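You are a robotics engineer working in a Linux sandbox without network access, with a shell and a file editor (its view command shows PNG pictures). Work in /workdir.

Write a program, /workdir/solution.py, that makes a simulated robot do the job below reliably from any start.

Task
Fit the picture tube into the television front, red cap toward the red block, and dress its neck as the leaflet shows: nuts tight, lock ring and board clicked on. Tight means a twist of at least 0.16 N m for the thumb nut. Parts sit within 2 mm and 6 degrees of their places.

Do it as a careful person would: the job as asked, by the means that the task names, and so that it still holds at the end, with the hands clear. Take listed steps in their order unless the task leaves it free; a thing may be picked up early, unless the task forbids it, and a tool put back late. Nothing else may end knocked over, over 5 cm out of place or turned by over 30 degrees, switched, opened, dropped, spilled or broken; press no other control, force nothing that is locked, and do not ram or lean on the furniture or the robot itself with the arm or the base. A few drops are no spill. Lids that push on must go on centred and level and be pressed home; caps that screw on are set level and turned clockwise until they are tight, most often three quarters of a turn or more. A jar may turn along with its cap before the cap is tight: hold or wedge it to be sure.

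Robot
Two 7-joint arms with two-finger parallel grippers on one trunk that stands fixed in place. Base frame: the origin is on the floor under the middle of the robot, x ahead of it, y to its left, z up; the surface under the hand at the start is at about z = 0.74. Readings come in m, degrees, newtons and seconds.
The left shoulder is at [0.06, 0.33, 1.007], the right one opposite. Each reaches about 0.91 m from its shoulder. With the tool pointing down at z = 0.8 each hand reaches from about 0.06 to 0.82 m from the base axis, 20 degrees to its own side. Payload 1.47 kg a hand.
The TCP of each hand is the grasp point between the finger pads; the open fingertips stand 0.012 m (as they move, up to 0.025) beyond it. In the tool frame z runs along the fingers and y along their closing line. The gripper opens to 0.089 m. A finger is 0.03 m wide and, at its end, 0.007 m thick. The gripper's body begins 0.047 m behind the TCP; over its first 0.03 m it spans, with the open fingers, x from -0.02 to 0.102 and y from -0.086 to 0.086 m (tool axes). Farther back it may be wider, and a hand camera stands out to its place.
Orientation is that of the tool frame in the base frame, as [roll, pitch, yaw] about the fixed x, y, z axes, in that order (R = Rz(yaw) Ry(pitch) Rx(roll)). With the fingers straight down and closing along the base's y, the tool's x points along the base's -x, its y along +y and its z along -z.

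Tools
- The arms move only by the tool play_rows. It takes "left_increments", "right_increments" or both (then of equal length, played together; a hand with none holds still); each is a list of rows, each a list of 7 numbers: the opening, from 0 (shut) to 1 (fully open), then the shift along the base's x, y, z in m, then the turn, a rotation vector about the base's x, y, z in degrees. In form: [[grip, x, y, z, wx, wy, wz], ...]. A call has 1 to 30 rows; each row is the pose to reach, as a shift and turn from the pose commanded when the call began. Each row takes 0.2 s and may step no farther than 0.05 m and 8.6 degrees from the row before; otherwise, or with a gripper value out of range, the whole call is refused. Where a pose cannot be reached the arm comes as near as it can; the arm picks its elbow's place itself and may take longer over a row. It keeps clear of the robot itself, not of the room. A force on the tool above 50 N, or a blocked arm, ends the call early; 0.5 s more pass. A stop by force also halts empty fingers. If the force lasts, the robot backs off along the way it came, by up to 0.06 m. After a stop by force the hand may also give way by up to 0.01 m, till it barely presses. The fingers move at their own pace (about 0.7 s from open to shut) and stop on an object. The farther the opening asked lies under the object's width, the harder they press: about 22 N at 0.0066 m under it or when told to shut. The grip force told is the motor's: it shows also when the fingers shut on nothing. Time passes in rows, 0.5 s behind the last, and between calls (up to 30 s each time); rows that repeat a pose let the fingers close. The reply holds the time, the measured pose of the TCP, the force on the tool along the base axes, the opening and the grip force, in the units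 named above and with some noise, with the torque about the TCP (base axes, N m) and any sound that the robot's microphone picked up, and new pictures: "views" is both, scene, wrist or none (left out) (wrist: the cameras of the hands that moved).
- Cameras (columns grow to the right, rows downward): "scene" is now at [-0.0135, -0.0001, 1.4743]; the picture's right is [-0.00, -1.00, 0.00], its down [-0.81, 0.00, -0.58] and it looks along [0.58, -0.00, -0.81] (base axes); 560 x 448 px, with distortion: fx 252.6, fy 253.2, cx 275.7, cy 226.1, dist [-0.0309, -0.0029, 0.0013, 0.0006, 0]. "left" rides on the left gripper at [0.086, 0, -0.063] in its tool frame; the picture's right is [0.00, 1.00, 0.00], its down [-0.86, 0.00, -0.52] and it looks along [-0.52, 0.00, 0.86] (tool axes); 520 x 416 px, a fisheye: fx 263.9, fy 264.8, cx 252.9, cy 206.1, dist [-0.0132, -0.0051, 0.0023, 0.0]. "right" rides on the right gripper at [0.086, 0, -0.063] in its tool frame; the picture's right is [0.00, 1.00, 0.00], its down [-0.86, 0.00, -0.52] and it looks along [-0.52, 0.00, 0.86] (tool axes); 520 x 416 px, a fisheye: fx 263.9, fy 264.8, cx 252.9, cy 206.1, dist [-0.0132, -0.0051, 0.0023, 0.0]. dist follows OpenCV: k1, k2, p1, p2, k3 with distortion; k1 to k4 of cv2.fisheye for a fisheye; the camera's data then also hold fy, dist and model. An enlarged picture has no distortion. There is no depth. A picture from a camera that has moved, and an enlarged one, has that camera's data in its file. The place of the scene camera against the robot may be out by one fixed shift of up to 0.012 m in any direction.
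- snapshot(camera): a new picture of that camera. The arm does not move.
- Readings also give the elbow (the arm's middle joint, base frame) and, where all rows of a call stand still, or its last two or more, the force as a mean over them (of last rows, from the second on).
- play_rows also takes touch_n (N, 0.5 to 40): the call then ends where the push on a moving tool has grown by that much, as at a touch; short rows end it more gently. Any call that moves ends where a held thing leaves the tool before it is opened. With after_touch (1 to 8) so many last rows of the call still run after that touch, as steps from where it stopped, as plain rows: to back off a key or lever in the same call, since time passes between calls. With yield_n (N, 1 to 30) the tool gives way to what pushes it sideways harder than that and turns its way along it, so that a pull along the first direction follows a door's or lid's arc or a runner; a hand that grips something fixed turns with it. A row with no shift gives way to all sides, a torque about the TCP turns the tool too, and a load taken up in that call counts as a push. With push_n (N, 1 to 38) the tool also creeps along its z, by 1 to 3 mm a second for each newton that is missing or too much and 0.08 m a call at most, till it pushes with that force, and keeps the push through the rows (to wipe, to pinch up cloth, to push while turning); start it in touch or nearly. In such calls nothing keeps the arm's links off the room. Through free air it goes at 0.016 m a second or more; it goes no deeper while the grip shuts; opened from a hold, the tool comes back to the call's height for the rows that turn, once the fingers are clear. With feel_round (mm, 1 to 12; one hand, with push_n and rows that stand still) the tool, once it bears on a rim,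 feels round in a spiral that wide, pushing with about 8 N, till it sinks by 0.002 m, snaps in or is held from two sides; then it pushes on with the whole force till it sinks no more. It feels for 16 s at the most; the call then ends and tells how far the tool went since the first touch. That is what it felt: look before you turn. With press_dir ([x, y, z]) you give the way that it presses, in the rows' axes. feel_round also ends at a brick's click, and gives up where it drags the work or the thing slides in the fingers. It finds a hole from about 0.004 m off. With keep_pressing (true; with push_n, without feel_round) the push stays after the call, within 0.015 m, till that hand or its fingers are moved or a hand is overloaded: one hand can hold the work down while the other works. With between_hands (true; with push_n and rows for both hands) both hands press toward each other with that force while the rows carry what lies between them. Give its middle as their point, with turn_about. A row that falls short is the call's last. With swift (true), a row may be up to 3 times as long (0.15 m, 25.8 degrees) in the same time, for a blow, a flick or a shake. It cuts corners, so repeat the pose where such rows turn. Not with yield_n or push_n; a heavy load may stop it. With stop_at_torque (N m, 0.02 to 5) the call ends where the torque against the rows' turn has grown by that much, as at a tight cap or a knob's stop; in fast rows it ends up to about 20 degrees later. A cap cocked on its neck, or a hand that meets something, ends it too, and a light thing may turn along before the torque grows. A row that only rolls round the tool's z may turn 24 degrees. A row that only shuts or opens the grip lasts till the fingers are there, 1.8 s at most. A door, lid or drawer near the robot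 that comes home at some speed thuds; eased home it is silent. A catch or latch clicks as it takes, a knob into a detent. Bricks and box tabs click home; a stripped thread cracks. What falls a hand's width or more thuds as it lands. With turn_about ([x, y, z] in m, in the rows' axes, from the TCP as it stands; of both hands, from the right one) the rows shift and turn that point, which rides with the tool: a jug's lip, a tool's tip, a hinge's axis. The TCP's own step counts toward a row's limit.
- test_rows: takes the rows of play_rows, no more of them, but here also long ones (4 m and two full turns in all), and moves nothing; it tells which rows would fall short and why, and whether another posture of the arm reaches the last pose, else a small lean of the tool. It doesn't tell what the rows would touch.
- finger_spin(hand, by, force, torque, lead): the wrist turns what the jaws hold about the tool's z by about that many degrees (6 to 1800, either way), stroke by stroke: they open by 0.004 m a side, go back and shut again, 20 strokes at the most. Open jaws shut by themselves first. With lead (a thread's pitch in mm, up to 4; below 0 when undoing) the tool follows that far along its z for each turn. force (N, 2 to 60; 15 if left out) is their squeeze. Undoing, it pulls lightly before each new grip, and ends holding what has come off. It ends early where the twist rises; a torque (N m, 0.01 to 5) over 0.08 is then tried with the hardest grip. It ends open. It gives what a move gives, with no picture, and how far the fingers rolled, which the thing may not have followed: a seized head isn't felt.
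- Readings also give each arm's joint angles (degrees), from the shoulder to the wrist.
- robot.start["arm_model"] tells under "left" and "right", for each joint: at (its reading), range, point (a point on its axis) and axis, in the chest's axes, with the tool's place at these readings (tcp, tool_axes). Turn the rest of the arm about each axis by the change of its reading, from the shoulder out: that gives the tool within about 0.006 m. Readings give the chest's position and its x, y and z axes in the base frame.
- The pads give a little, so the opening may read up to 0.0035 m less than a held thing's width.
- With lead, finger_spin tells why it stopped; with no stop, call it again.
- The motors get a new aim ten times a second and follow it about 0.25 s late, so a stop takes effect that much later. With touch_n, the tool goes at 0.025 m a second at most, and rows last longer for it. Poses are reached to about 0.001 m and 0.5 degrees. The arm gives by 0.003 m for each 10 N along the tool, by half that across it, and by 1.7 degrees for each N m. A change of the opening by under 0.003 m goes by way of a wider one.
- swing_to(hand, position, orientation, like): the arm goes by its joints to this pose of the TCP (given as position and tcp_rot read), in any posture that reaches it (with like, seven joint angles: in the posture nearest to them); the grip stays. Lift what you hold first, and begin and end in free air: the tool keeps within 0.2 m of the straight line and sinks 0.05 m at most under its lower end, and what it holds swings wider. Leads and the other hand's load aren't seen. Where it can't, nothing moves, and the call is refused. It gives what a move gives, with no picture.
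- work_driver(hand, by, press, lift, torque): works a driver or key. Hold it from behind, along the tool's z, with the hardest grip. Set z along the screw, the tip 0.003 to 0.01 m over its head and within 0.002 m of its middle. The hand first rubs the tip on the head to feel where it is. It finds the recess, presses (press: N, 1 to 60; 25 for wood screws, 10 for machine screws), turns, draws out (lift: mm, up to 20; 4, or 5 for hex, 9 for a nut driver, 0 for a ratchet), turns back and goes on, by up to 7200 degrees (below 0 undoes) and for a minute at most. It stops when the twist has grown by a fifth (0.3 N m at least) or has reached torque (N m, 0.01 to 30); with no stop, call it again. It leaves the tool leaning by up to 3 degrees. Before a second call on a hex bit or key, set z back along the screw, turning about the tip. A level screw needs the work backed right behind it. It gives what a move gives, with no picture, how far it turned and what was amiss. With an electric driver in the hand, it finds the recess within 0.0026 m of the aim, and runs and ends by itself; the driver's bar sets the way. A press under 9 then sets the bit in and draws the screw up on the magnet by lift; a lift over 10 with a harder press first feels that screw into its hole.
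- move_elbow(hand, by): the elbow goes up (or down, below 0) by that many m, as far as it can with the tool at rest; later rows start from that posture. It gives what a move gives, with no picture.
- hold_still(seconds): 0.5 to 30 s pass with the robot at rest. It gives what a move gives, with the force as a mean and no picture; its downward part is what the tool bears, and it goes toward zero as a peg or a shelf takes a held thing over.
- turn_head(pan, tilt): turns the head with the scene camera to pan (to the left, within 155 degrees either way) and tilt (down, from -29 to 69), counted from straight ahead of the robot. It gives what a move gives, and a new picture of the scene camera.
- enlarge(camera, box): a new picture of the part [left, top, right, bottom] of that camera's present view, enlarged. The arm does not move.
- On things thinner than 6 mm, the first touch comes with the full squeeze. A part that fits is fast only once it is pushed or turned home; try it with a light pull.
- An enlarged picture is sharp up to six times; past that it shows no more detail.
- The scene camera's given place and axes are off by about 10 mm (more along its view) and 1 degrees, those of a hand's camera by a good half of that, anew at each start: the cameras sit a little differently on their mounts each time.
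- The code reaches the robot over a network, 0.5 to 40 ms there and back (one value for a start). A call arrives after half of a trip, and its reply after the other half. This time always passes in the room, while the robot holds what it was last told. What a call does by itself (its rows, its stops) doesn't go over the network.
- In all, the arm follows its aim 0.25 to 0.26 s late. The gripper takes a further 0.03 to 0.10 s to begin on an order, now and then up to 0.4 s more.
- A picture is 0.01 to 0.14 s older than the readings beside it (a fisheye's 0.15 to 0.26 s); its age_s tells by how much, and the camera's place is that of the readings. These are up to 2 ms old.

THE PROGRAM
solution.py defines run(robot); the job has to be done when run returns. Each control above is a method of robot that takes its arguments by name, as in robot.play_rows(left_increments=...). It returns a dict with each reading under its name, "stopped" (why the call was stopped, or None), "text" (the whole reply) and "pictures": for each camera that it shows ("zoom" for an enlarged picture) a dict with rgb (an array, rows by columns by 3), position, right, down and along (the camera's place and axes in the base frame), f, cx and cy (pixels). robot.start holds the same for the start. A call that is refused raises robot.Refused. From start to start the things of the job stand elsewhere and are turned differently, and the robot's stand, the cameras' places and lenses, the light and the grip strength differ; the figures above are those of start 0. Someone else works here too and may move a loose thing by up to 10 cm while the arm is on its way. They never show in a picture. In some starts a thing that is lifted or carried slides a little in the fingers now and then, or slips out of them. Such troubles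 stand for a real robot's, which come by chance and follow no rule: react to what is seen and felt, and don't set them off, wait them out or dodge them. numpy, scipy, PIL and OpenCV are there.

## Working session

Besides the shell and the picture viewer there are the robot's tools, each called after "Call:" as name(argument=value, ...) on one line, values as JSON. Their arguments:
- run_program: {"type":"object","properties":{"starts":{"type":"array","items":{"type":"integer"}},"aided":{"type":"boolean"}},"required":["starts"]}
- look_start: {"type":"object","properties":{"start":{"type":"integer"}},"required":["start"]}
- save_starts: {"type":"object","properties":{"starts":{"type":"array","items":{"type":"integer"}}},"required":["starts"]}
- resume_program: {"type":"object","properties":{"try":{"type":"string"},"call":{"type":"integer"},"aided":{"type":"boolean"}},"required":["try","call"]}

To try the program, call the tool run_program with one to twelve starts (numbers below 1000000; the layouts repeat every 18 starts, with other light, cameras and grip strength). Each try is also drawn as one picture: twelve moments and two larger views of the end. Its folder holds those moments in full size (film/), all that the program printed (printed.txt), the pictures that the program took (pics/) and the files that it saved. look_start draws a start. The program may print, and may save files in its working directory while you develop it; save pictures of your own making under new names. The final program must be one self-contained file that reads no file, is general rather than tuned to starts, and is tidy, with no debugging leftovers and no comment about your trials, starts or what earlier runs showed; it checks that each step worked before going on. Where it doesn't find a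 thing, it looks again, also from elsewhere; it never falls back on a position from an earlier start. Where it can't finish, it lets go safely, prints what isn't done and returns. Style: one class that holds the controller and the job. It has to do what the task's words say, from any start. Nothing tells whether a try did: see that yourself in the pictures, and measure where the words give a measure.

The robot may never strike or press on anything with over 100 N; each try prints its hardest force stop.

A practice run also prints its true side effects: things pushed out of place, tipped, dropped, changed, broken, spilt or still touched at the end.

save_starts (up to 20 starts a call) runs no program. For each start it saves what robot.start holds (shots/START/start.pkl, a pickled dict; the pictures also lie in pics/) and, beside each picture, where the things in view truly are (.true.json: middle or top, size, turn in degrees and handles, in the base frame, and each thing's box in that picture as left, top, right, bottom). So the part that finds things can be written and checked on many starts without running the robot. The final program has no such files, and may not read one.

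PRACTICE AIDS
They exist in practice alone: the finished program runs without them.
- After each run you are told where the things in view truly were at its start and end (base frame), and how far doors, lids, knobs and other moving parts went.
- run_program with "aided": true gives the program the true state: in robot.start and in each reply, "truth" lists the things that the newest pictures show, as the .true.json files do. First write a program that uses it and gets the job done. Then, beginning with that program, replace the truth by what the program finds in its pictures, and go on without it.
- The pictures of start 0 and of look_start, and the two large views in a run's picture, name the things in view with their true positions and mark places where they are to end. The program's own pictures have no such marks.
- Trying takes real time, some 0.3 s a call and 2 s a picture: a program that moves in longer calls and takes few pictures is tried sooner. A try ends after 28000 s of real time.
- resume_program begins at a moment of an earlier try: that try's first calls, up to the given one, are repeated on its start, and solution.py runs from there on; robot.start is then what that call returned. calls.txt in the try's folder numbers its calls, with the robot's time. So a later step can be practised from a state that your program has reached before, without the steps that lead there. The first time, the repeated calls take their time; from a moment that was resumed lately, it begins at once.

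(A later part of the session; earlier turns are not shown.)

View /workdir/runs/047_start150/film.png

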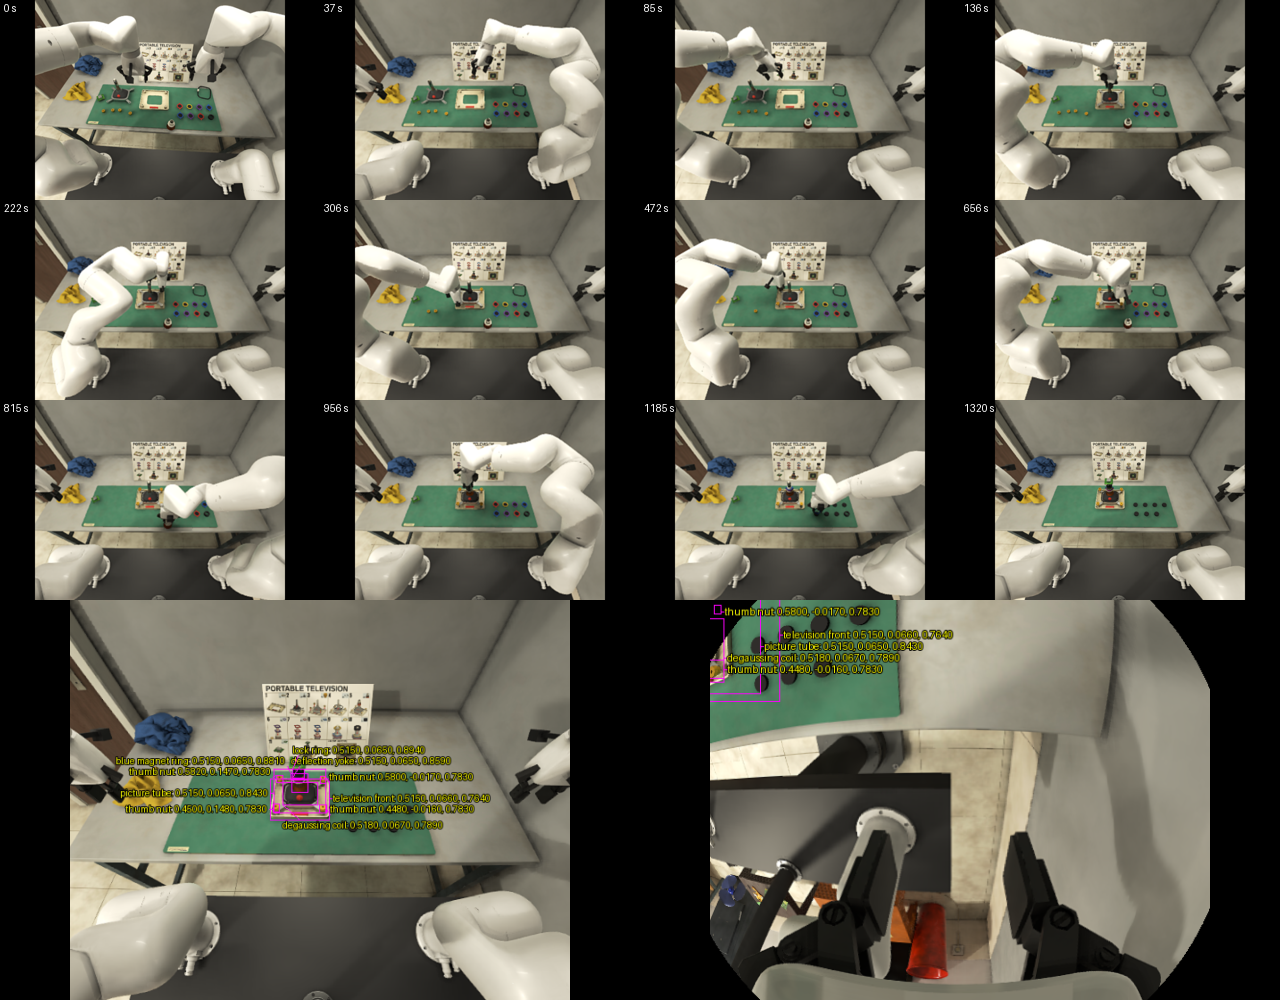

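Call:
run_program(starts=[153,154,155,156,157,158])

```text
start 153: the program ran to its end; ended at 1854 s after 819 calls; force stops 0; side effects: none; picture: runs/048_start153/film.png
truly, at the start (base frame, m): television front middle [0.465, 0.015, 0.764], turned -90.0 degrees; picture tube middle [0.467, 0.277, 0.839], turned 175.0 degrees; degaussing coil middle [0.623, -0.323, 0.754], turned 45.0 degrees; deflection yoke middle [0.296, -0.069, 0.781], turned 15.0 degrees; purple magnet ring middle [0.34, -0.24, 0.756], turned 0.0 degrees; purple magnet ring middle [0.415, -0.31, 0.756], turned 0.0 degrees; red magnet ring middle [0.415, -0.17, 0.756], turned 0.0 degrees; red magnet ring middle [0.34, -0.31, 0.756], turned 0.0 degrees; blue magnet ring middle [0.415, -0.38, 0.756], turned 0.0 degrees; blue magnet ring middle [0.34, -0.17, 0.756], turned 0.0 degrees; spacer ring middle [0.415, -0.24, 0.756], turned -90.0 degrees; thumb nut middle [0.328, 0.381, 0.757], turned -127.0 degrees; thumb nut middle [0.336, 0.286, 0.757], turned 127.0 degrees; thumb nut middle [0.34, 0.245, 0.757], turned -90.0 degrees; thumb nut middle [0.34, 0.185, 0.757], turned -90.0 degrees; lock ring middle [0.34, -0.38, 0.753], turned -90.0 degrees
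truly, at the end (base frame, m): television front middle [0.465, 0.015, 0.764], turned -90.0 degrees; picture tube middle [0.464, 0.015, 0.843], turned -90.0 degrees; degaussing coil middle [0.466, 0.015, 0.789], turned -90.0 degrees; deflection yoke middle [0.463, 0.015, 0.859], turned 2.0 degrees; purple magnet ring middle [0.463, 0.015, 0.869], turned 89.0 degrees; purple magnet ring middle [0.464, 0.015, 0.866], turned 90.0 degrees; red magnet ring middle [0.463, 0.015, 0.872], turned 89.0 degrees; red magnet ring middle [0.464, 0.015, 0.875], turned 90.0 degrees; blue magnet ring middle [0.464, 0.015, 0.881], turned 90.0 degrees; blue magnet ring middle [0.464, 0.015, 0.878], turned 90.0 degrees; spacer ring middle [0.464, 0.015, 0.884], turned -68.0 degrees; thumb nut middle [0.398, -0.067, 0.783], turned 109.0 degrees; thumb nut middle [0.399, 0.097, 0.783], turned 91.0 degrees; thumb nut middle [0.531, 0.097, 0.783], turned -105.0 degrees; thumb nut middle [0.53, -0.067, 0.783], turned -135.0 degrees; lock ring middle [0.464, 0.015, 0.894], turned 68.0 degrees
A thumb nut is tight at 0.28 N m.
A thumb nut is tight at 0.36 N m.
A thumb nut is tight at 0.29 N m.
A thumb nut is tight at 0.43 N m.
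The television is assembled.

start 154: the program ran to its end; ended at 1266 s after 580 calls; force stops 0; side effects: none; picture: runs/048_start154/film.png
truly, at the start (base frame, m): television front middle [0.615, 0.065, 0.764], turned -90.0 degrees; picture tube middle [0.635, 0.325, 0.839], turned -90.0 degrees; degaussing coil middle [0.77, -0.288, 0.754], turned 115.0 degrees; deflection yoke middle [0.684, -0.1, 0.781], turned 124.0 degrees; purple magnet ring middle [0.49, -0.19, 0.756], turned 0.0 degrees; purple magnet ring middle [0.565, -0.26, 0.756], turned 0.0 degrees; red magnet ring middle [0.565, -0.12, 0.756], turned 0.0 degrees; red magnet ring middle [0.49, -0.26, 0.756], turned 0.0 degrees; blue magnet ring middle [0.565, -0.33, 0.756], turned 0.0 degrees; blue magnet ring middle [0.49, -0.12, 0.756], turned 0.0 degrees; spacer ring middle [0.565, -0.19, 0.756], turned -90.0 degrees; thumb nut middle [0.49, 0.415, 0.757], turned -90.0 degrees; thumb nut middle [0.49, 0.355, 0.757], turned -90.0 degrees; thumb nut middle [0.474, 0.3, 0.757], turned -30.0 degrees; thumb nut middle [0.49, 0.235, 0.757], turned -90.0 degrees; lock ring middle [0.49, -0.33, 0.753], turned -90.0 degrees
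truly, at the end (base frame, m): television front middle [0.615, 0.067, 0.764], turned -90.0 degrees; picture tube middle [0.616, 0.068, 0.843], turned -90.0 degrees; degaussing coil middle [0.617, 0.067, 0.789], turned -90.0 degrees; deflection yoke middle [0.616, 0.068, 0.859], turned 123.0 degrees; purple magnet ring middle [0.616, 0.068, 0.869], turned -90.0 degrees; purple magnet ring middle [0.616, 0.068, 0.866], turned 89.0 degrees; red magnet ring middle [0.616, 0.068, 0.875], turned -89.0 degrees; red magnet ring middle [0.616, 0.068, 0.872], turned 88.0 degrees; blue magnet ring middle [0.616, 0.068, 0.878], turned 90.0 degrees; blue magnet ring middle [0.616, 0.068, 0.881], turned -91.0 degrees; spacer ring middle [0.616, 0.068, 0.884], turned -57.0 degrees; thumb nut middle [0.549, -0.015, 0.783], turned 145.0 degrees; thumb nut middle [0.681, 0.149, 0.783], turned -129.0 degrees; thumb nut middle [0.549, 0.149, 0.783], turned -42.0 degrees; thumb nut middle [0.681, -0.015, 0.783], turned 171.0 degrees; lock ring middle [0.616, 0.068, 0.894], turned -50.0 degrees
A thumb nut is tight at 0.25 N m.
A thumb nut is tight at 0.27 N m.
A thumb nut is tight at 0.34 N m.
A thumb nut is tight at 0.24 N m.
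The television is assembled.

start 155: the program ran to its end; ended at 1055 s after 501 calls; force stops 0; side effects: none; picture: runs/048_start155/film.png
truly, at the start (base frame, m): television front middle [0.461, 0.021, 0.764], turned -90.0 degrees; picture tube middle [0.48, 0.281, 0.839], turned -90.0 degrees; degaussing coil middle [0.568, -0.406, 0.754], turned 45.0 degrees; deflection yoke middle [0.511, -0.157, 0.781], turned -46.0 degrees; purple magnet ring middle [0.337, -0.235, 0.756], turned 0.0 degrees; purple magnet ring middle [0.412, -0.304, 0.756], turned 0.0 degrees; red magnet ring middle [0.412, -0.164, 0.756], turned 0.0 degrees; red magnet ring middle [0.337, -0.305, 0.756], turned 0.0 degrees; blue magnet ring middle [0.413, -0.374, 0.756], turned 0.0 degrees; blue magnet ring middle [0.337, -0.165, 0.756], turned 0.0 degrees; spacer ring middle [0.412, -0.234, 0.756], turned -90.0 degrees; thumb nut middle [0.344, 0.361, 0.757], turned 105.0 degrees; thumb nut middle [0.335, 0.31, 0.757], turned -90.0 degrees; thumb nut middle [0.335, 0.25, 0.757], turned -90.0 degrees; thumb nut middle [0.336, 0.19, 0.757], turned -90.0 degrees; lock ring middle [0.324, -0.371, 0.753], turned 147.0 degrees
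truly, at the end (base frame, m): television front middle [0.461, 0.022, 0.764], turned -90.0 degrees; picture tube middle [0.461, 0.021, 0.843], turned -90.0 degrees; degaussing coil middle [0.463, 0.022, 0.789], turned -91.0 degrees; deflection yoke middle [0.461, 0.021, 0.859], turned -32.0 degrees; purple magnet ring middle [0.461, 0.021, 0.866], turned 89.0 degrees; purple magnet ring middle [0.461, 0.021, 0.869], turned 89.0 degrees; red magnet ring middle [0.462, 0.022, 0.875], turned 89.0 degrees; red magnet ring middle [0.461, 0.021, 0.872], turned 89.0 degrees; blue magnet ring middle [0.461, 0.021, 0.881], turned 89.0 degrees; blue magnet ring middle [0.461, 0.021, 0.878], turned 88.0 degrees; spacer ring middle [0.461, 0.021, 0.884], turned -65.0 degrees; thumb nut middle [0.528, 0.103, 0.783], turned 53.0 degrees; thumb nut middle [0.527, -0.061, 0.783], turned 168.0 degrees; thumb nut middle [0.396, 0.105, 0.783], turned -146.0 degrees; thumb nut middle [0.395, -0.059, 0.783], turned -154.0 degrees; lock ring middle [0.461, 0.021, 0.894], turned -158.0 degrees
A thumb nut is tight at 0.33 N m.
A thumb nut is tight at 0.25 N m.
A thumb nut is tight at 0.31 N m.
A thumb nut is tight at 0.25 N m.
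The television is assembled.

start 156: the program ran to its end; ended at 1149 s after 544 calls; force stops 0; side effects: none; picture: runs/048_start156/film.png
truly, at the start (base frame, m): television front middle [0.565, 0.065, 0.764], turned -90.0 degrees; picture tube middle [0.585, 0.325, 0.839], turned -90.0 degrees; degaussing coil middle [0.657, -0.375, 0.755], turned -72.0 degrees; deflection yoke middle [0.424, -0.051, 0.781], turned -97.0 degrees; purple magnet ring middle [0.44, -0.19, 0.756], turned 0.0 degrees; purple magnet ring middle [0.515, -0.26, 0.756], turned 0.0 degrees; red magnet ring middle [0.515, -0.12, 0.756], turned 0.0 degrees; red magnet ring middle [0.44, -0.26, 0.756], turned 0.0 degrees; blue magnet ring middle [0.515, -0.33, 0.756], turned 0.0 degrees; blue magnet ring middle [0.44, -0.12, 0.756], turned 0.0 degrees; spacer ring middle [0.515, -0.19, 0.756], turned -90.0 degrees; thumb nut middle [0.44, 0.415, 0.757], turned -90.0 degrees; thumb nut middle [0.448, 0.369, 0.757], turned 75.0 degrees; thumb nut middle [0.44, 0.295, 0.757], turned -90.0 degrees; thumb nut middle [0.44, 0.235, 0.757], turned -90.0 degrees; lock ring middle [0.423, -0.344, 0.753], turned 23.0 degrees
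truly, at the end (base frame, m): television front middle [0.564, 0.065, 0.764], turned -90.0 degrees; picture tube middle [0.564, 0.065, 0.843], turned -90.0 degrees; degaussing coil middle [0.566, 0.065, 0.789], turned -90.0 degrees; deflection yoke middle [0.564, 0.065, 0.859], turned -67.0 degrees; purple magnet ring middle [0.565, 0.065, 0.869], turned 90.0 degrees; purple magnet ring middle [0.565, 0.065, 0.866], turned 90.0 degrees; red magnet ring middle [0.565, 0.065, 0.875], turned 90.0 degrees; red magnet ring middle [0.565, 0.065, 0.872], turned 90.0 degrees; blue magnet ring middle [0.564, 0.065, 0.878], turned 90.0 degrees; blue magnet ring middle [0.564, 0.065, 0.881], turned 90.0 degrees; spacer ring middle [0.565, 0.065, 0.884], turned -97.0 degrees; thumb nut middle [0.63, -0.017, 0.783], turned 81.0 degrees; thumb nut middle [0.63, 0.147, 0.783], turned 81.0 degrees; thumb nut middle [0.498, 0.147, 0.783], turned -123.0 degrees; thumb nut middle [0.498, -0.017, 0.783], turned 173.0 degrees; lock ring middle [0.564, 0.065, 0.894], turned 53.0 degrees
A thumb nut is tight at 0.32 N m.
A thumb nut is tight at 0.26 N m.
A thumb nut is tight at 0.27 N m.
A thumb nut is tight at 0.36 N m.
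The television is assembled.

start 157: the program ran to its end; ended at 1084 s after 521 calls; force stops 0; side effects: none; picture: runs/048_start157/film.png
truly, at the start (base frame, m): television front middle [0.479, 0.168, 0.764], turned -116.0 degrees; picture tube middle [0.485, 0.425, 0.839], turned -90.0 degrees; degaussing coil middle [0.615, -0.244, 0.753], turned -158.0 degrees; deflection yoke middle [0.498, -0.064, 0.781], turned -156.0 degrees; purple magnet ring middle [0.34, -0.09, 0.756], turned 0.0 degrees; purple magnet ring middle [0.415, -0.16, 0.756], turned 0.0 degrees; red magnet ring middle [0.415, -0.02, 0.756], turned 0.0 degrees; red magnet ring middle [0.34, -0.16, 0.756], turned 0.0 degrees; blue magnet ring middle [0.415, -0.23, 0.756], turned 0.0 degrees; blue magnet ring middle [0.34, -0.02, 0.756], turned 0.0 degrees; spacer ring middle [0.415, -0.09, 0.756], turned -90.0 degrees; thumb nut middle [0.34, 0.515, 0.757], turned -90.0 degrees; thumb nut middle [0.34, 0.455, 0.757], turned -90.0 degrees; thumb nut middle [0.34, 0.395, 0.757], turned -90.0 degrees; thumb nut middle [0.34, 0.335, 0.757], turned -90.0 degrees; lock ring middle [0.34, -0.23, 0.753], turned -90.0 degrees
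truly, at the end (base frame, m): television front middle [0.478, 0.168, 0.764], turned -116.0 degrees; picture tube middle [0.478, 0.168, 0.843], turned -116.0 degrees; degaussing coil middle [0.48, 0.167, 0.789], turned -116.0 degrees; deflection yoke middle [0.477, 0.168, 0.859], turned -142.0 degrees; purple magnet ring middle [0.478, 0.167, 0.866], turned 63.0 degrees; purple magnet ring middle [0.477, 0.168, 0.869], turned 64.0 degrees; red magnet ring middle [0.477, 0.168, 0.875], turned 64.0 degrees; red magnet ring middle [0.477, 0.168, 0.872], turned 64.0 degrees; blue magnet ring middle [0.477, 0.168, 0.878], turned 64.0 degrees; blue magnet ring middle [0.477, 0.168, 0.881], turned 64.0 degrees; spacer ring middle [0.477, 0.168, 0.884], turned -92.0 degrees; thumb nut middle [0.574, 0.212, 0.783], turned -157.0 degrees; thumb nut middle [0.456, 0.271, 0.783], turned -92.0 degrees; thumb nut middle [0.383, 0.124, 0.783], turned -158.0 degrees; thumb nut middle [0.501, 0.066, 0.783], turned -125.0 degrees; lock ring middle [0.478, 0.168, 0.894], turned -56.0 degrees
A thumb nut is tight at 0.32 N m.
A thumb nut is tight at 0.34 N m.
A thumb nut is tight at 0.28 N m.
A thumb nut is tight at 0.28 N m.
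The television is assembled.

start 158: the program ran to its end; ended at 1251 s after 592 calls; force stops 0; side effects: none; picture: runs/048_start158/film.png
truly, at the start (base frame, m): television front middle [0.51, 0.075, 0.764], turned -90.0 degrees; picture tube middle [0.53, 0.335, 0.839], turned -90.0 degrees; degaussing coil middle [0.609, -0.364, 0.754], turned 157.0 degrees; deflection yoke middle [0.644, -0.212, 0.781], turned 96.0 degrees; purple magnet ring middle [0.385, -0.18, 0.756], turned 0.0 degrees; purple magnet ring middle [0.46, -0.25, 0.756], turned 0.0 degrees; red magnet ring middle [0.46, -0.11, 0.756], turned 0.0 degrees; red magnet ring middle [0.385, -0.25, 0.756], turned 0.0 degrees; blue magnet ring middle [0.46, -0.32, 0.756], turned 0.0 degrees; blue magnet ring middle [0.385, -0.11, 0.756], turned 0.0 degrees; spacer ring middle [0.46, -0.18, 0.756], turned -90.0 degrees; thumb nut middle [0.384, 0.425, 0.757], turned -90.0 degrees; thumb nut middle [0.371, 0.344, 0.757], turned 0.0 degrees; thumb nut middle [0.385, 0.305, 0.757], turned -90.0 degrees; thumb nut middle [0.385, 0.234, 0.757], turned -33.0 degrees; lock ring middle [0.385, -0.32, 0.753], turned -90.0 degrees
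truly, at the end (base frame, m): television front middle [0.51, 0.075, 0.764], turned -90.0 degrees; picture tube middle [0.509, 0.076, 0.843], turned -90.0 degrees; degaussing coil middle [0.511, 0.077, 0.789], turned -91.0 degrees; deflection yoke middle [0.509, 0.077, 0.859], turned 105.0 degrees; purple magnet ring middle [0.509, 0.077, 0.869], turned 90.0 degrees; purple magnet ring middle [0.509, 0.077, 0.866], turned 90.0 degrees; red magnet ring middle [0.508, 0.077, 0.875], turned 90.0 degrees; red magnet ring middle [0.509, 0.077, 0.872], turned 91.0 degrees; blue magnet ring middle [0.509, 0.077, 0.881], turned 91.0 degrees; blue magnet ring middle [0.508, 0.077, 0.878], turned 90.0 degrees; spacer ring middle [0.508, 0.076, 0.884], turned -65.0 degrees; thumb nut middle [0.576, -0.006, 0.783], turned 171.0 degrees; thumb nut middle [0.575, 0.158, 0.783], turned 142.0 degrees; thumb nut middle [0.443, 0.157, 0.783], turned -120.0 degrees; thumb nut middle [0.444, -0.007, 0.783], turned -161.0 degrees; lock ring middle [0.509, 0.076, 0.894], turned -59.0 degrees
A thumb nut is tight at 0.25 N m.
A thumb nut is tight at 0.25 N m.
A thumb nut is tight at 0.30 N m.
A thumb nut is tight at 0.29 N m.
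The television is assembled.
```

```bash
cd /workdir && cmp solution.py /tmp/final_047.py && echo same && ls -d runs/04[78]* && for d in runs/04[78]_start*; do echo "== $d"; cat $d/printed.txt | tail -15; grep -c . $d/calls.txt; grep turn_head $d/calls.txt | cut -c1-100; done
```

```text
same
runs/047_start147
runs/047_start148
runs/047_start149
runs/047_start150
runs/047_start151
runs/047_start152
runs/048_start153
runs/048_start154
runs/048_start155
runs/048_start156
runs/048_start157
runs/048_start158
== runs/047_start147
A thumb nut is tight at 0.22 N m.
A thumb nut is tight at 0.24 N m.
A thumb nut is tight at 0.36 N m.
A thumb nut is tight at 0.36 N m.
The television is assembled.
522
4 15.4 s turn_head
== runs/047_start148
A thumb nut is tight at 0.25 N m.
A thumb nut is tight at 0.26 N m.
A thumb nut is tight at 0.26 N m.
A thumb nut is tight at 0.33 N m.
The television is assembled.
568
5 16.0 s turn_head
528 1112.3 s turn_head
== runs/047_start149
A thumb nut is tight at 0.34 N m.
A thumb nut is tight at 0.34 N m.
A thumb nut is tight at 0.26 N m.
A thumb nut is tight at 0.29 N m.
The television is assembled.
548
3 13.5 s turn_head
== runs/047_start150
A thumb nut is tight at 0.28 N m.
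A thumb nut is tight at 0.26 N m.
A thumb nut is tight at 0.26 N m.
A thumb nut is tight at 0.24 N m.
The television is assembled.
631
3 13.9 s turn_head
47 102.9 s turn_head
== runs/047_start151
A thumb nut is tight at 0.24 N m.
A thumb nut is tight at 0.32 N m.
A thumb nut is tight at 0.35 N m.
A thumb nut is tight at 0.26 N m.
The television is assembled.
560
3 14.1 s turn_head
== runs/047_start152
A thumb nut is tight at 0.24 N m.
A thumb nut is tight at 0.27 N m.
A thumb nut is tight at 0.26 N m.
A thumb nut is tight at 0.25 N m.
The television is assembled.
604
4 14.7 s turn_head
47 103.4 s turn_head
== runs/048_start153
A thumb nut is tight at 0.28 N m.
A thumb nut is tight at 0.36 N m.
A thumb nut is tight at 0.29 N m.
A thumb nut is tight at 0.43 N m.
The television is assembled.
819
4 15.1 s turn_head
538 1134.5 s turn_head
710 1622.5 s turn_head
== runs/048_start154
A thumb nut is tight at 0.25 N m.
A thumb nut is tight at 0.27 N m.
A thumb nut is tight at 0.34 N m.
A thumb nut is tight at 0.24 N m.
The television is assembled.
580
4 15.1 s turn_head
== runs/048_start155
A thumb nut is tight at 0.33 N m.
A thumb nut is tight at 0.25 N m.
A thumb nut is tight at 0.31 N m.
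A thumb nut is tight at 0.25 N m.
The television is assembled.
501
3 13.7 s turn_head
== runs/048_start156
A thumb nut is tight at 0.32 N m.
A thumb nut is tight at 0.26 N m.
A thumb nut is tight at 0.27 N m.
A thumb nut is tight at 0.36 N m.
The television is assembled.
544
3 13.7 s turn_head
== runs/048_start157
A thumb nut is tight at 0.32 N m.
A thumb nut is tight at 0.34 N m.
A thumb nut is tight at 0.28 N m.
A thumb nut is tight at 0.28 N m.
The television is assembled.
521
3 13.8 s turn_head
47 103.6 s turn_head
== runs/048_start158
A thumb nut is tight at 0.25 N m.
A thumb nut is tight at 0.25 N m.
A thumb nut is tight at 0.30 N m.
A thumb nut is tight at 0.29 N m.
The television is assembled.
592
4 14.6 s turn_head
```

```bash
cd /workdir && ls runs/048_start153 runs/048_start153/film && ls runs/048_start153/pics | tail -20 && cat mon.py && ls src && wc -l src/*
```

```text
runs/048_start153:
calls.txt
film
film.png
pics
printed.txt
solution.py

runs/048_start153/film:
00_0s.png
01_52s.png
02_103s.png
03_173s.png
04_271s.png
05_419s.png
06_684s.png
07_844s.png
08_1041s.png
09_1267s.png
10_1564s.png
11_1854s.png
843_zoom.json
843_zoom.png
846_zoom.json
846_zoom.png
849_zoom.json
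849_zoom.png
851_zoom.json
851_zoom.png
858_zoom.json
858_zoom.png
859_zoom.json
859_zoom.png
869_zoom.json
869_zoom.png
875_zoom.json
875_zoom.png
877_zoom.json
877_zoom.png
878_zoom.json
878_zoom.png
import sys,glob
from PIL import Image, ImageDraw
run,cols,size=sys.argv[1],int(sys.argv[2]),int(sys.argv[3]); ns=sys.argv[4:]
rows=(len(ns)+cols-1)//cols
W=Image.new('RGB',(size*cols,size*rows))
for k,n in enumerate(ns):
    im=Image.open(glob.glob(f'runs/{run}/pics/{int(n):03d}_*.png')[0]).convert('RGB'); s=size/max(im.size)
    im=im.resize((int(im.width*s),int(im.height*s)),Image.LANCZOS); ImageDraw.Draw(im).text((3,3),n,fill=(255,255,0))
    W.paste(im,((k%cols)*size,(k//cols)*size))
W.save('pics/m.png')
10_head.py
20_parts.py
30_see.py
40_move.py
50_job.py
90_dev.py
  179 src/10_head.py
  124 src/20_parts.py
  399 src/30_see.py
  311 src/40_move.py
  589 src/50_job.py
   75 src/90_dev.py
 1677 total
```

```bash
cd /workdir && sed -n 480,819p runs/048_start153/calls.txt | cut -c1-110 | awk '{printf "%s | ", $0} NR%3==0 {print ""}'
```

```text
480 1015.3 s enlarge | 481 1016.6 s play_rows | 482 1018.3 s play_rows | 
483 1024.9 s play_rows | 484 1026.0 s play_rows | 485 1027.0 s play_rows | 
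486 1029.5 s play_rows | 487 1029.5 s enlarge | 488 1034.9 s play_rows | 
489 1034.9 s enlarge | 490 1036.0 s play_rows | 491 1037.9 s play_rows | 
492 1040.8 s play_rows | 493 1042.2 s play_rows | 494 1043.1 s play_rows | 
495 1044.5 s play_rows | 496 1047.0 s play_rows | 497 1053.0 s play_rows | 
498 1053.0 s enlarge | 499 1053.4 s enlarge | 500 1054.7 s play_rows | 
501 1056.4 s play_rows | 502 1063.0 s play_rows | 503 1063.7 s play_rows | 
504 1064.6 s play_rows | 505 1067.2 s play_rows | 506 1067.2 s enlarge | 
507 1072.2 s play_rows | 508 1072.3 s enlarge | 509 1073.4 s play_rows | 
510 1075.3 s play_rows | 511 1078.3 s play_rows | 512 1079.6 s play_rows | 
513 1080.5 s play_rows | 514 1081.9 s play_rows | 515 1084.4 s play_rows | 
516 1089.4 s play_rows | 517 1089.4 s enlarge | 518 1089.5 s enlarge | 
519 1090.8 s play_rows | 520 1092.5 s play_rows | 521 1099.1 s play_rows | 
522 1100.0 s play_rows | 523 1102.5 s play_rows | 524 1102.6 s enlarge | 
525 1108.1 s play_rows | 526 1108.2 s enlarge | 527 1109.2 s play_rows | 
528 1111.2 s play_rows | 529 1114.7 s play_rows | 530 1116.2 s play_rows | 
531 1118.8 s play_rows | 532 1119.9 s move_elbow | 533 1124.7 s play_rows | 
534 1125.8 s play_rows | 535 1127.0 s play_rows | 536 1128.5 s play_rows | 
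537 1133.5 s play_rows | 538 1134.5 s turn_head | 539 1134.5 s enlarge | 
540 1134.6 s enlarge | 541 1134.6 s enlarge | 542 1134.7 s enlarge | 
543 1134.7 s enlarge | 544 1134.8 s enlarge | 545 1140.6 s play_rows | 
546 1140.6 s enlarge | 547 1147.6 s play_rows | 548 1148.6 s play_rows | 
549 1149.5 s play_rows | 550 1149.5 s enlarge | 551 1153.9 s play_rows | 
552 1154.8 s play_rows | 553 1154.9 s enlarge | 554 1159.2 s play_rows | 
555 1160.2 s play_rows | 556 1160.2 s enlarge | 557 1168.5 s play_rows | 
558 1175.1 s play_rows | 559 1176.0 s play_rows | 560 1182.6 s play_rows | 
561 1185.5 s play_rows | 562 1187.0 s play_rows | 563 1192.6 s play_rows | 
564 1193.4 s move_elbow | 565 1200.0 s play_rows | 566 1201.5 s play_rows | 
567 1205.7 s play_rows | 568 1206.7 s play_rows | 569 1208.8 s play_rows | 
570 1212.0 s play_rows | 571 1216.5 s play_rows | 572 1221.3 s play_rows | 
573 1222.2 s play_rows | 574 1222.2 s enlarge | 575 1226.6 s play_rows | 
576 1227.6 s play_rows | 577 1227.6 s enlarge | 578 1232.0 s play_rows | 
579 1232.9 s play_rows | 580 1232.9 s enlarge | 581 1240.9 s play_rows | 
582 1247.4 s play_rows | 583 1250.3 s play_rows | 584 1251.9 s play_rows | 
585 1257.4 s play_rows | 586 1262.8 s play_rows | 587 1266.7 s play_rows | 
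588 1267.6 s play_rows | 589 1269.8 s play_rows | 590 1272.3 s play_rows | 
591 1278.3 s play_rows | 592 1279.2 s play_rows | 593 1279.2 s enlarge | 
594 1283.6 s play_rows | 595 1284.6 s play_rows | 596 1284.6 s enlarge | 
597 1289.0 s play_rows | 598 1289.9 s play_rows | 599 1289.9 s enlarge | 
600 1298.0 s play_rows | 601 1299.7 s play_rows | 602 1306.2 s play_rows | 
603 1309.5 s play_rows | 604 1310.8 s play_rows | 605 1316.5 s play_rows | 
606 1318.3 s play_rows | 607 1324.9 s play_rows | 608 1325.6 s play_rows | 
609 1329.4 s play_rows | 610 1330.3 s play_rows | 611 1332.5 s play_rows | 
612 1335.0 s play_rows | 613 1341.0 s play_rows | 614 1342.0 s play_rows | 
615 1342.0 s enlarge | 616 1346.3 s play_rows | 617 1347.3 s play_rows | 
618 1347.3 s enlarge | 619 1351.7 s play_rows | 620 1352.6 s play_rows | 
621 1352.6 s enlarge | 622 1360.5 s play_rows | 623 1363.2 s play_rows | 
624 1369.8 s play_rows | 625 1372.9 s play_rows | 626 1374.5 s play_rows | 
627 1380.2 s play_rows | 628 1382.0 s play_rows | 629 1388.5 s play_rows | 
630 1390.3 s play_rows | 631 1394.3 s play_rows | 632 1395.2 s play_rows | 
633 1397.3 s play_rows | 634 1399.9 s play_rows | 635 1405.9 s play_rows | 
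636 1406.8 s play_rows | 637 1406.9 s enlarge | 638 1411.2 s play_rows | 
639 1412.2 s play_rows | 640 1412.2 s enlarge | 641 1416.6 s play_rows | 
642 1417.5 s play_rows | 643 1417.5 s enlarge | 644 1425.7 s play_rows | 
645 1427.2 s move_elbow | 646 1433.8 s play_rows | 647 1434.7 s play_rows | 
648 1441.3 s play_rows | 649 1444.2 s play_rows | 650 1446.0 s play_rows | 
651 1451.7 s play_rows | 652 1453.5 s play_rows | 653 1460.1 s play_rows | 
654 1461.0 s play_rows | 655 1465.0 s play_rows | 656 1466.0 s play_rows | 
657 1468.1 s play_rows | 658 1471.3 s play_rows | 659 1476.0 s play_rows | 
660 1477.2 s move_elbow | 661 1482.0 s play_rows | 662 1482.9 s play_rows | 
663 1482.9 s enlarge | 664 1487.3 s play_rows | 665 1488.2 s play_rows | 
666 1488.3 s enlarge | 667 1492.7 s play_rows | 668 1493.6 s play_rows | 
669 1493.6 s enlarge | 670 1501.4 s play_rows | 671 1503.0 s move_elbow | 
672 1509.6 s play_rows | 673 1510.9 s play_rows | 674 1517.4 s play_rows | 
675 1520.6 s play_rows | 676 1521.9 s play_rows | 677 1527.7 s play_rows | 
678 1529.5 s play_rows | 679 1536.2 s play_rows | 680 1537.9 s play_rows | 
681 1542.2 s play_rows | 682 1543.1 s play_rows | 683 1545.2 s play_rows | 
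684 1548.4 s play_rows | 685 1553.0 s play_rows | 686 1554.1 s move_elbow | 
687 1558.9 s play_rows | 688 1559.8 s play_rows | 689 1559.9 s enlarge | 
690 1564.2 s play_rows | 691 1565.2 s play_rows | 692 1565.2 s enlarge | 
693 1569.6 s play_rows | 694 1570.5 s play_rows | 695 1570.5 s enlarge | 
696 1578.8 s play_rows | 697 1581.2 s play_rows | 698 1587.7 s play_rows | 
699 1590.8 s play_rows | 700 1592.2 s play_rows | 701 1597.9 s play_rows | 
702 1599.7 s play_rows | 703 1606.3 s play_rows | 704 1607.6 s play_rows | 
705 1611.5 s play_rows | 706 1612.4 s play_rows | 707 1614.5 s play_rows | 
708 1617.7 s play_rows | 709 1621.5 s play_rows | 710 1622.5 s turn_head | 
711 1622.5 s enlarge | 712 1622.5 s enlarge | 713 1622.6 s enlarge | 
714 1622.6 s enlarge | 715 1622.7 s enlarge | 716 1622.7 s enlarge | 
717 1624.0 s move_elbow | 718 1630.0 s play_rows | 719 1630.9 s play_rows | 
720 1630.9 s enlarge | 721 1632.0 s move_elbow | 722 1636.3 s play_rows | 
723 1637.2 s play_rows | 724 1637.3 s enlarge | 725 1638.8 s move_elbow | 
726 1643.2 s play_rows | 727 1644.1 s play_rows | 728 1644.2 s enlarge | 
729 1646.7 s move_elbow | 730 1651.4 s play_rows | 731 1651.4 s enlarge | 
732 1652.6 s move_elbow | 733 1655.4 s play_rows | 734 1655.4 s enlarge | 
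735 1658.5 s play_rows | 736 1658.6 s enlarge | 737 1661.3 s play_rows | 
738 1661.4 s enlarge | 739 1665.3 s play_rows | 740 1666.7 s move_elbow | 
741 1671.0 s play_rows | 742 1671.0 s enlarge | 743 1673.8 s play_rows | 
744 1673.8 s enlarge | 745 1677.0 s play_rows | 746 1677.0 s enlarge | 
747 1679.8 s play_rows | 748 1679.8 s enlarge | 749 1683.1 s play_rows | 
750 1683.2 s enlarge | 751 1685.9 s play_rows | 752 1685.9 s enlarge | 
753 1696.6 s play_rows | 754 1696.7 s enlarge | 755 1703.6 s play_rows | 
756 1704.5 s play_rows | 757 1705.8 s move_elbow | 758 1710.5 s play_rows | 
759 1711.4 s play_rows | 760 1711.5 s enlarge | 761 1715.8 s play_rows | 
762 1716.8 s play_rows | 763 1716.8 s enlarge | 764 1721.2 s play_rows | 
765 1722.1 s play_rows | 766 1722.1 s enlarge | 767 1728.9 s play_rows | 
768 1735.4 s play_rows | 769 1738.4 s play_rows | 770 1739.7 s play_rows | 
771 1745.2 s play_rows | 772 1749.8 s play_rows | 773 1754.0 s play_rows | 
774 1755.0 s play_rows | 775 1757.1 s play_rows | 776 1759.7 s play_rows | 
777 1765.7 s play_rows | 778 1766.6 s play_rows | 779 1766.6 s enlarge | 
780 1771.0 s play_rows | 781 1771.9 s play_rows | 782 1772.0 s enlarge | 
783 1776.3 s play_rows | 784 1777.3 s play_rows | 785 1777.3 s enlarge | 
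786 1783.6 s play_rows | 787 1783.6 s enlarge | 788 1784.8 s play_rows | 
789 1786.7 s play_rows | 790 1790.2 s play_rows | 791 1791.6 s play_rows | 
792 1794.1 s play_rows | 793 1798.5 s play_rows | 794 1798.5 s enlarge | 
795 1798.9 s enlarge | 796 1800.1 s play_rows | 797 1801.9 s play_rows | 
798 1808.4 s play_rows | 799 1809.5 s play_rows | 800 1810.9 s play_rows | 
801 1813.4 s play_rows | 802 1818.4 s play_rows | 803 1822.7 s play_rows | 
804 1822.8 s enlarge | 805 1823.8 s play_rows | 806 1825.8 s play_rows | 
807 1829.5 s play_rows | 808 1831.0 s play_rows | 809 1833.6 s play_rows | 
810 1833.6 s enlarge | 811 1839.4 s play_rows | 812 1839.4 s enlarge | 
813 1839.6 s enlarge | 814 1840.8 s play_rows | 815 1842.5 s play_rows | 
816 1846.7 s play_rows | 817 1847.6 s play_rows | 818 1849.5 s play_rows | 
819 1854.3 s play_rows | 
```

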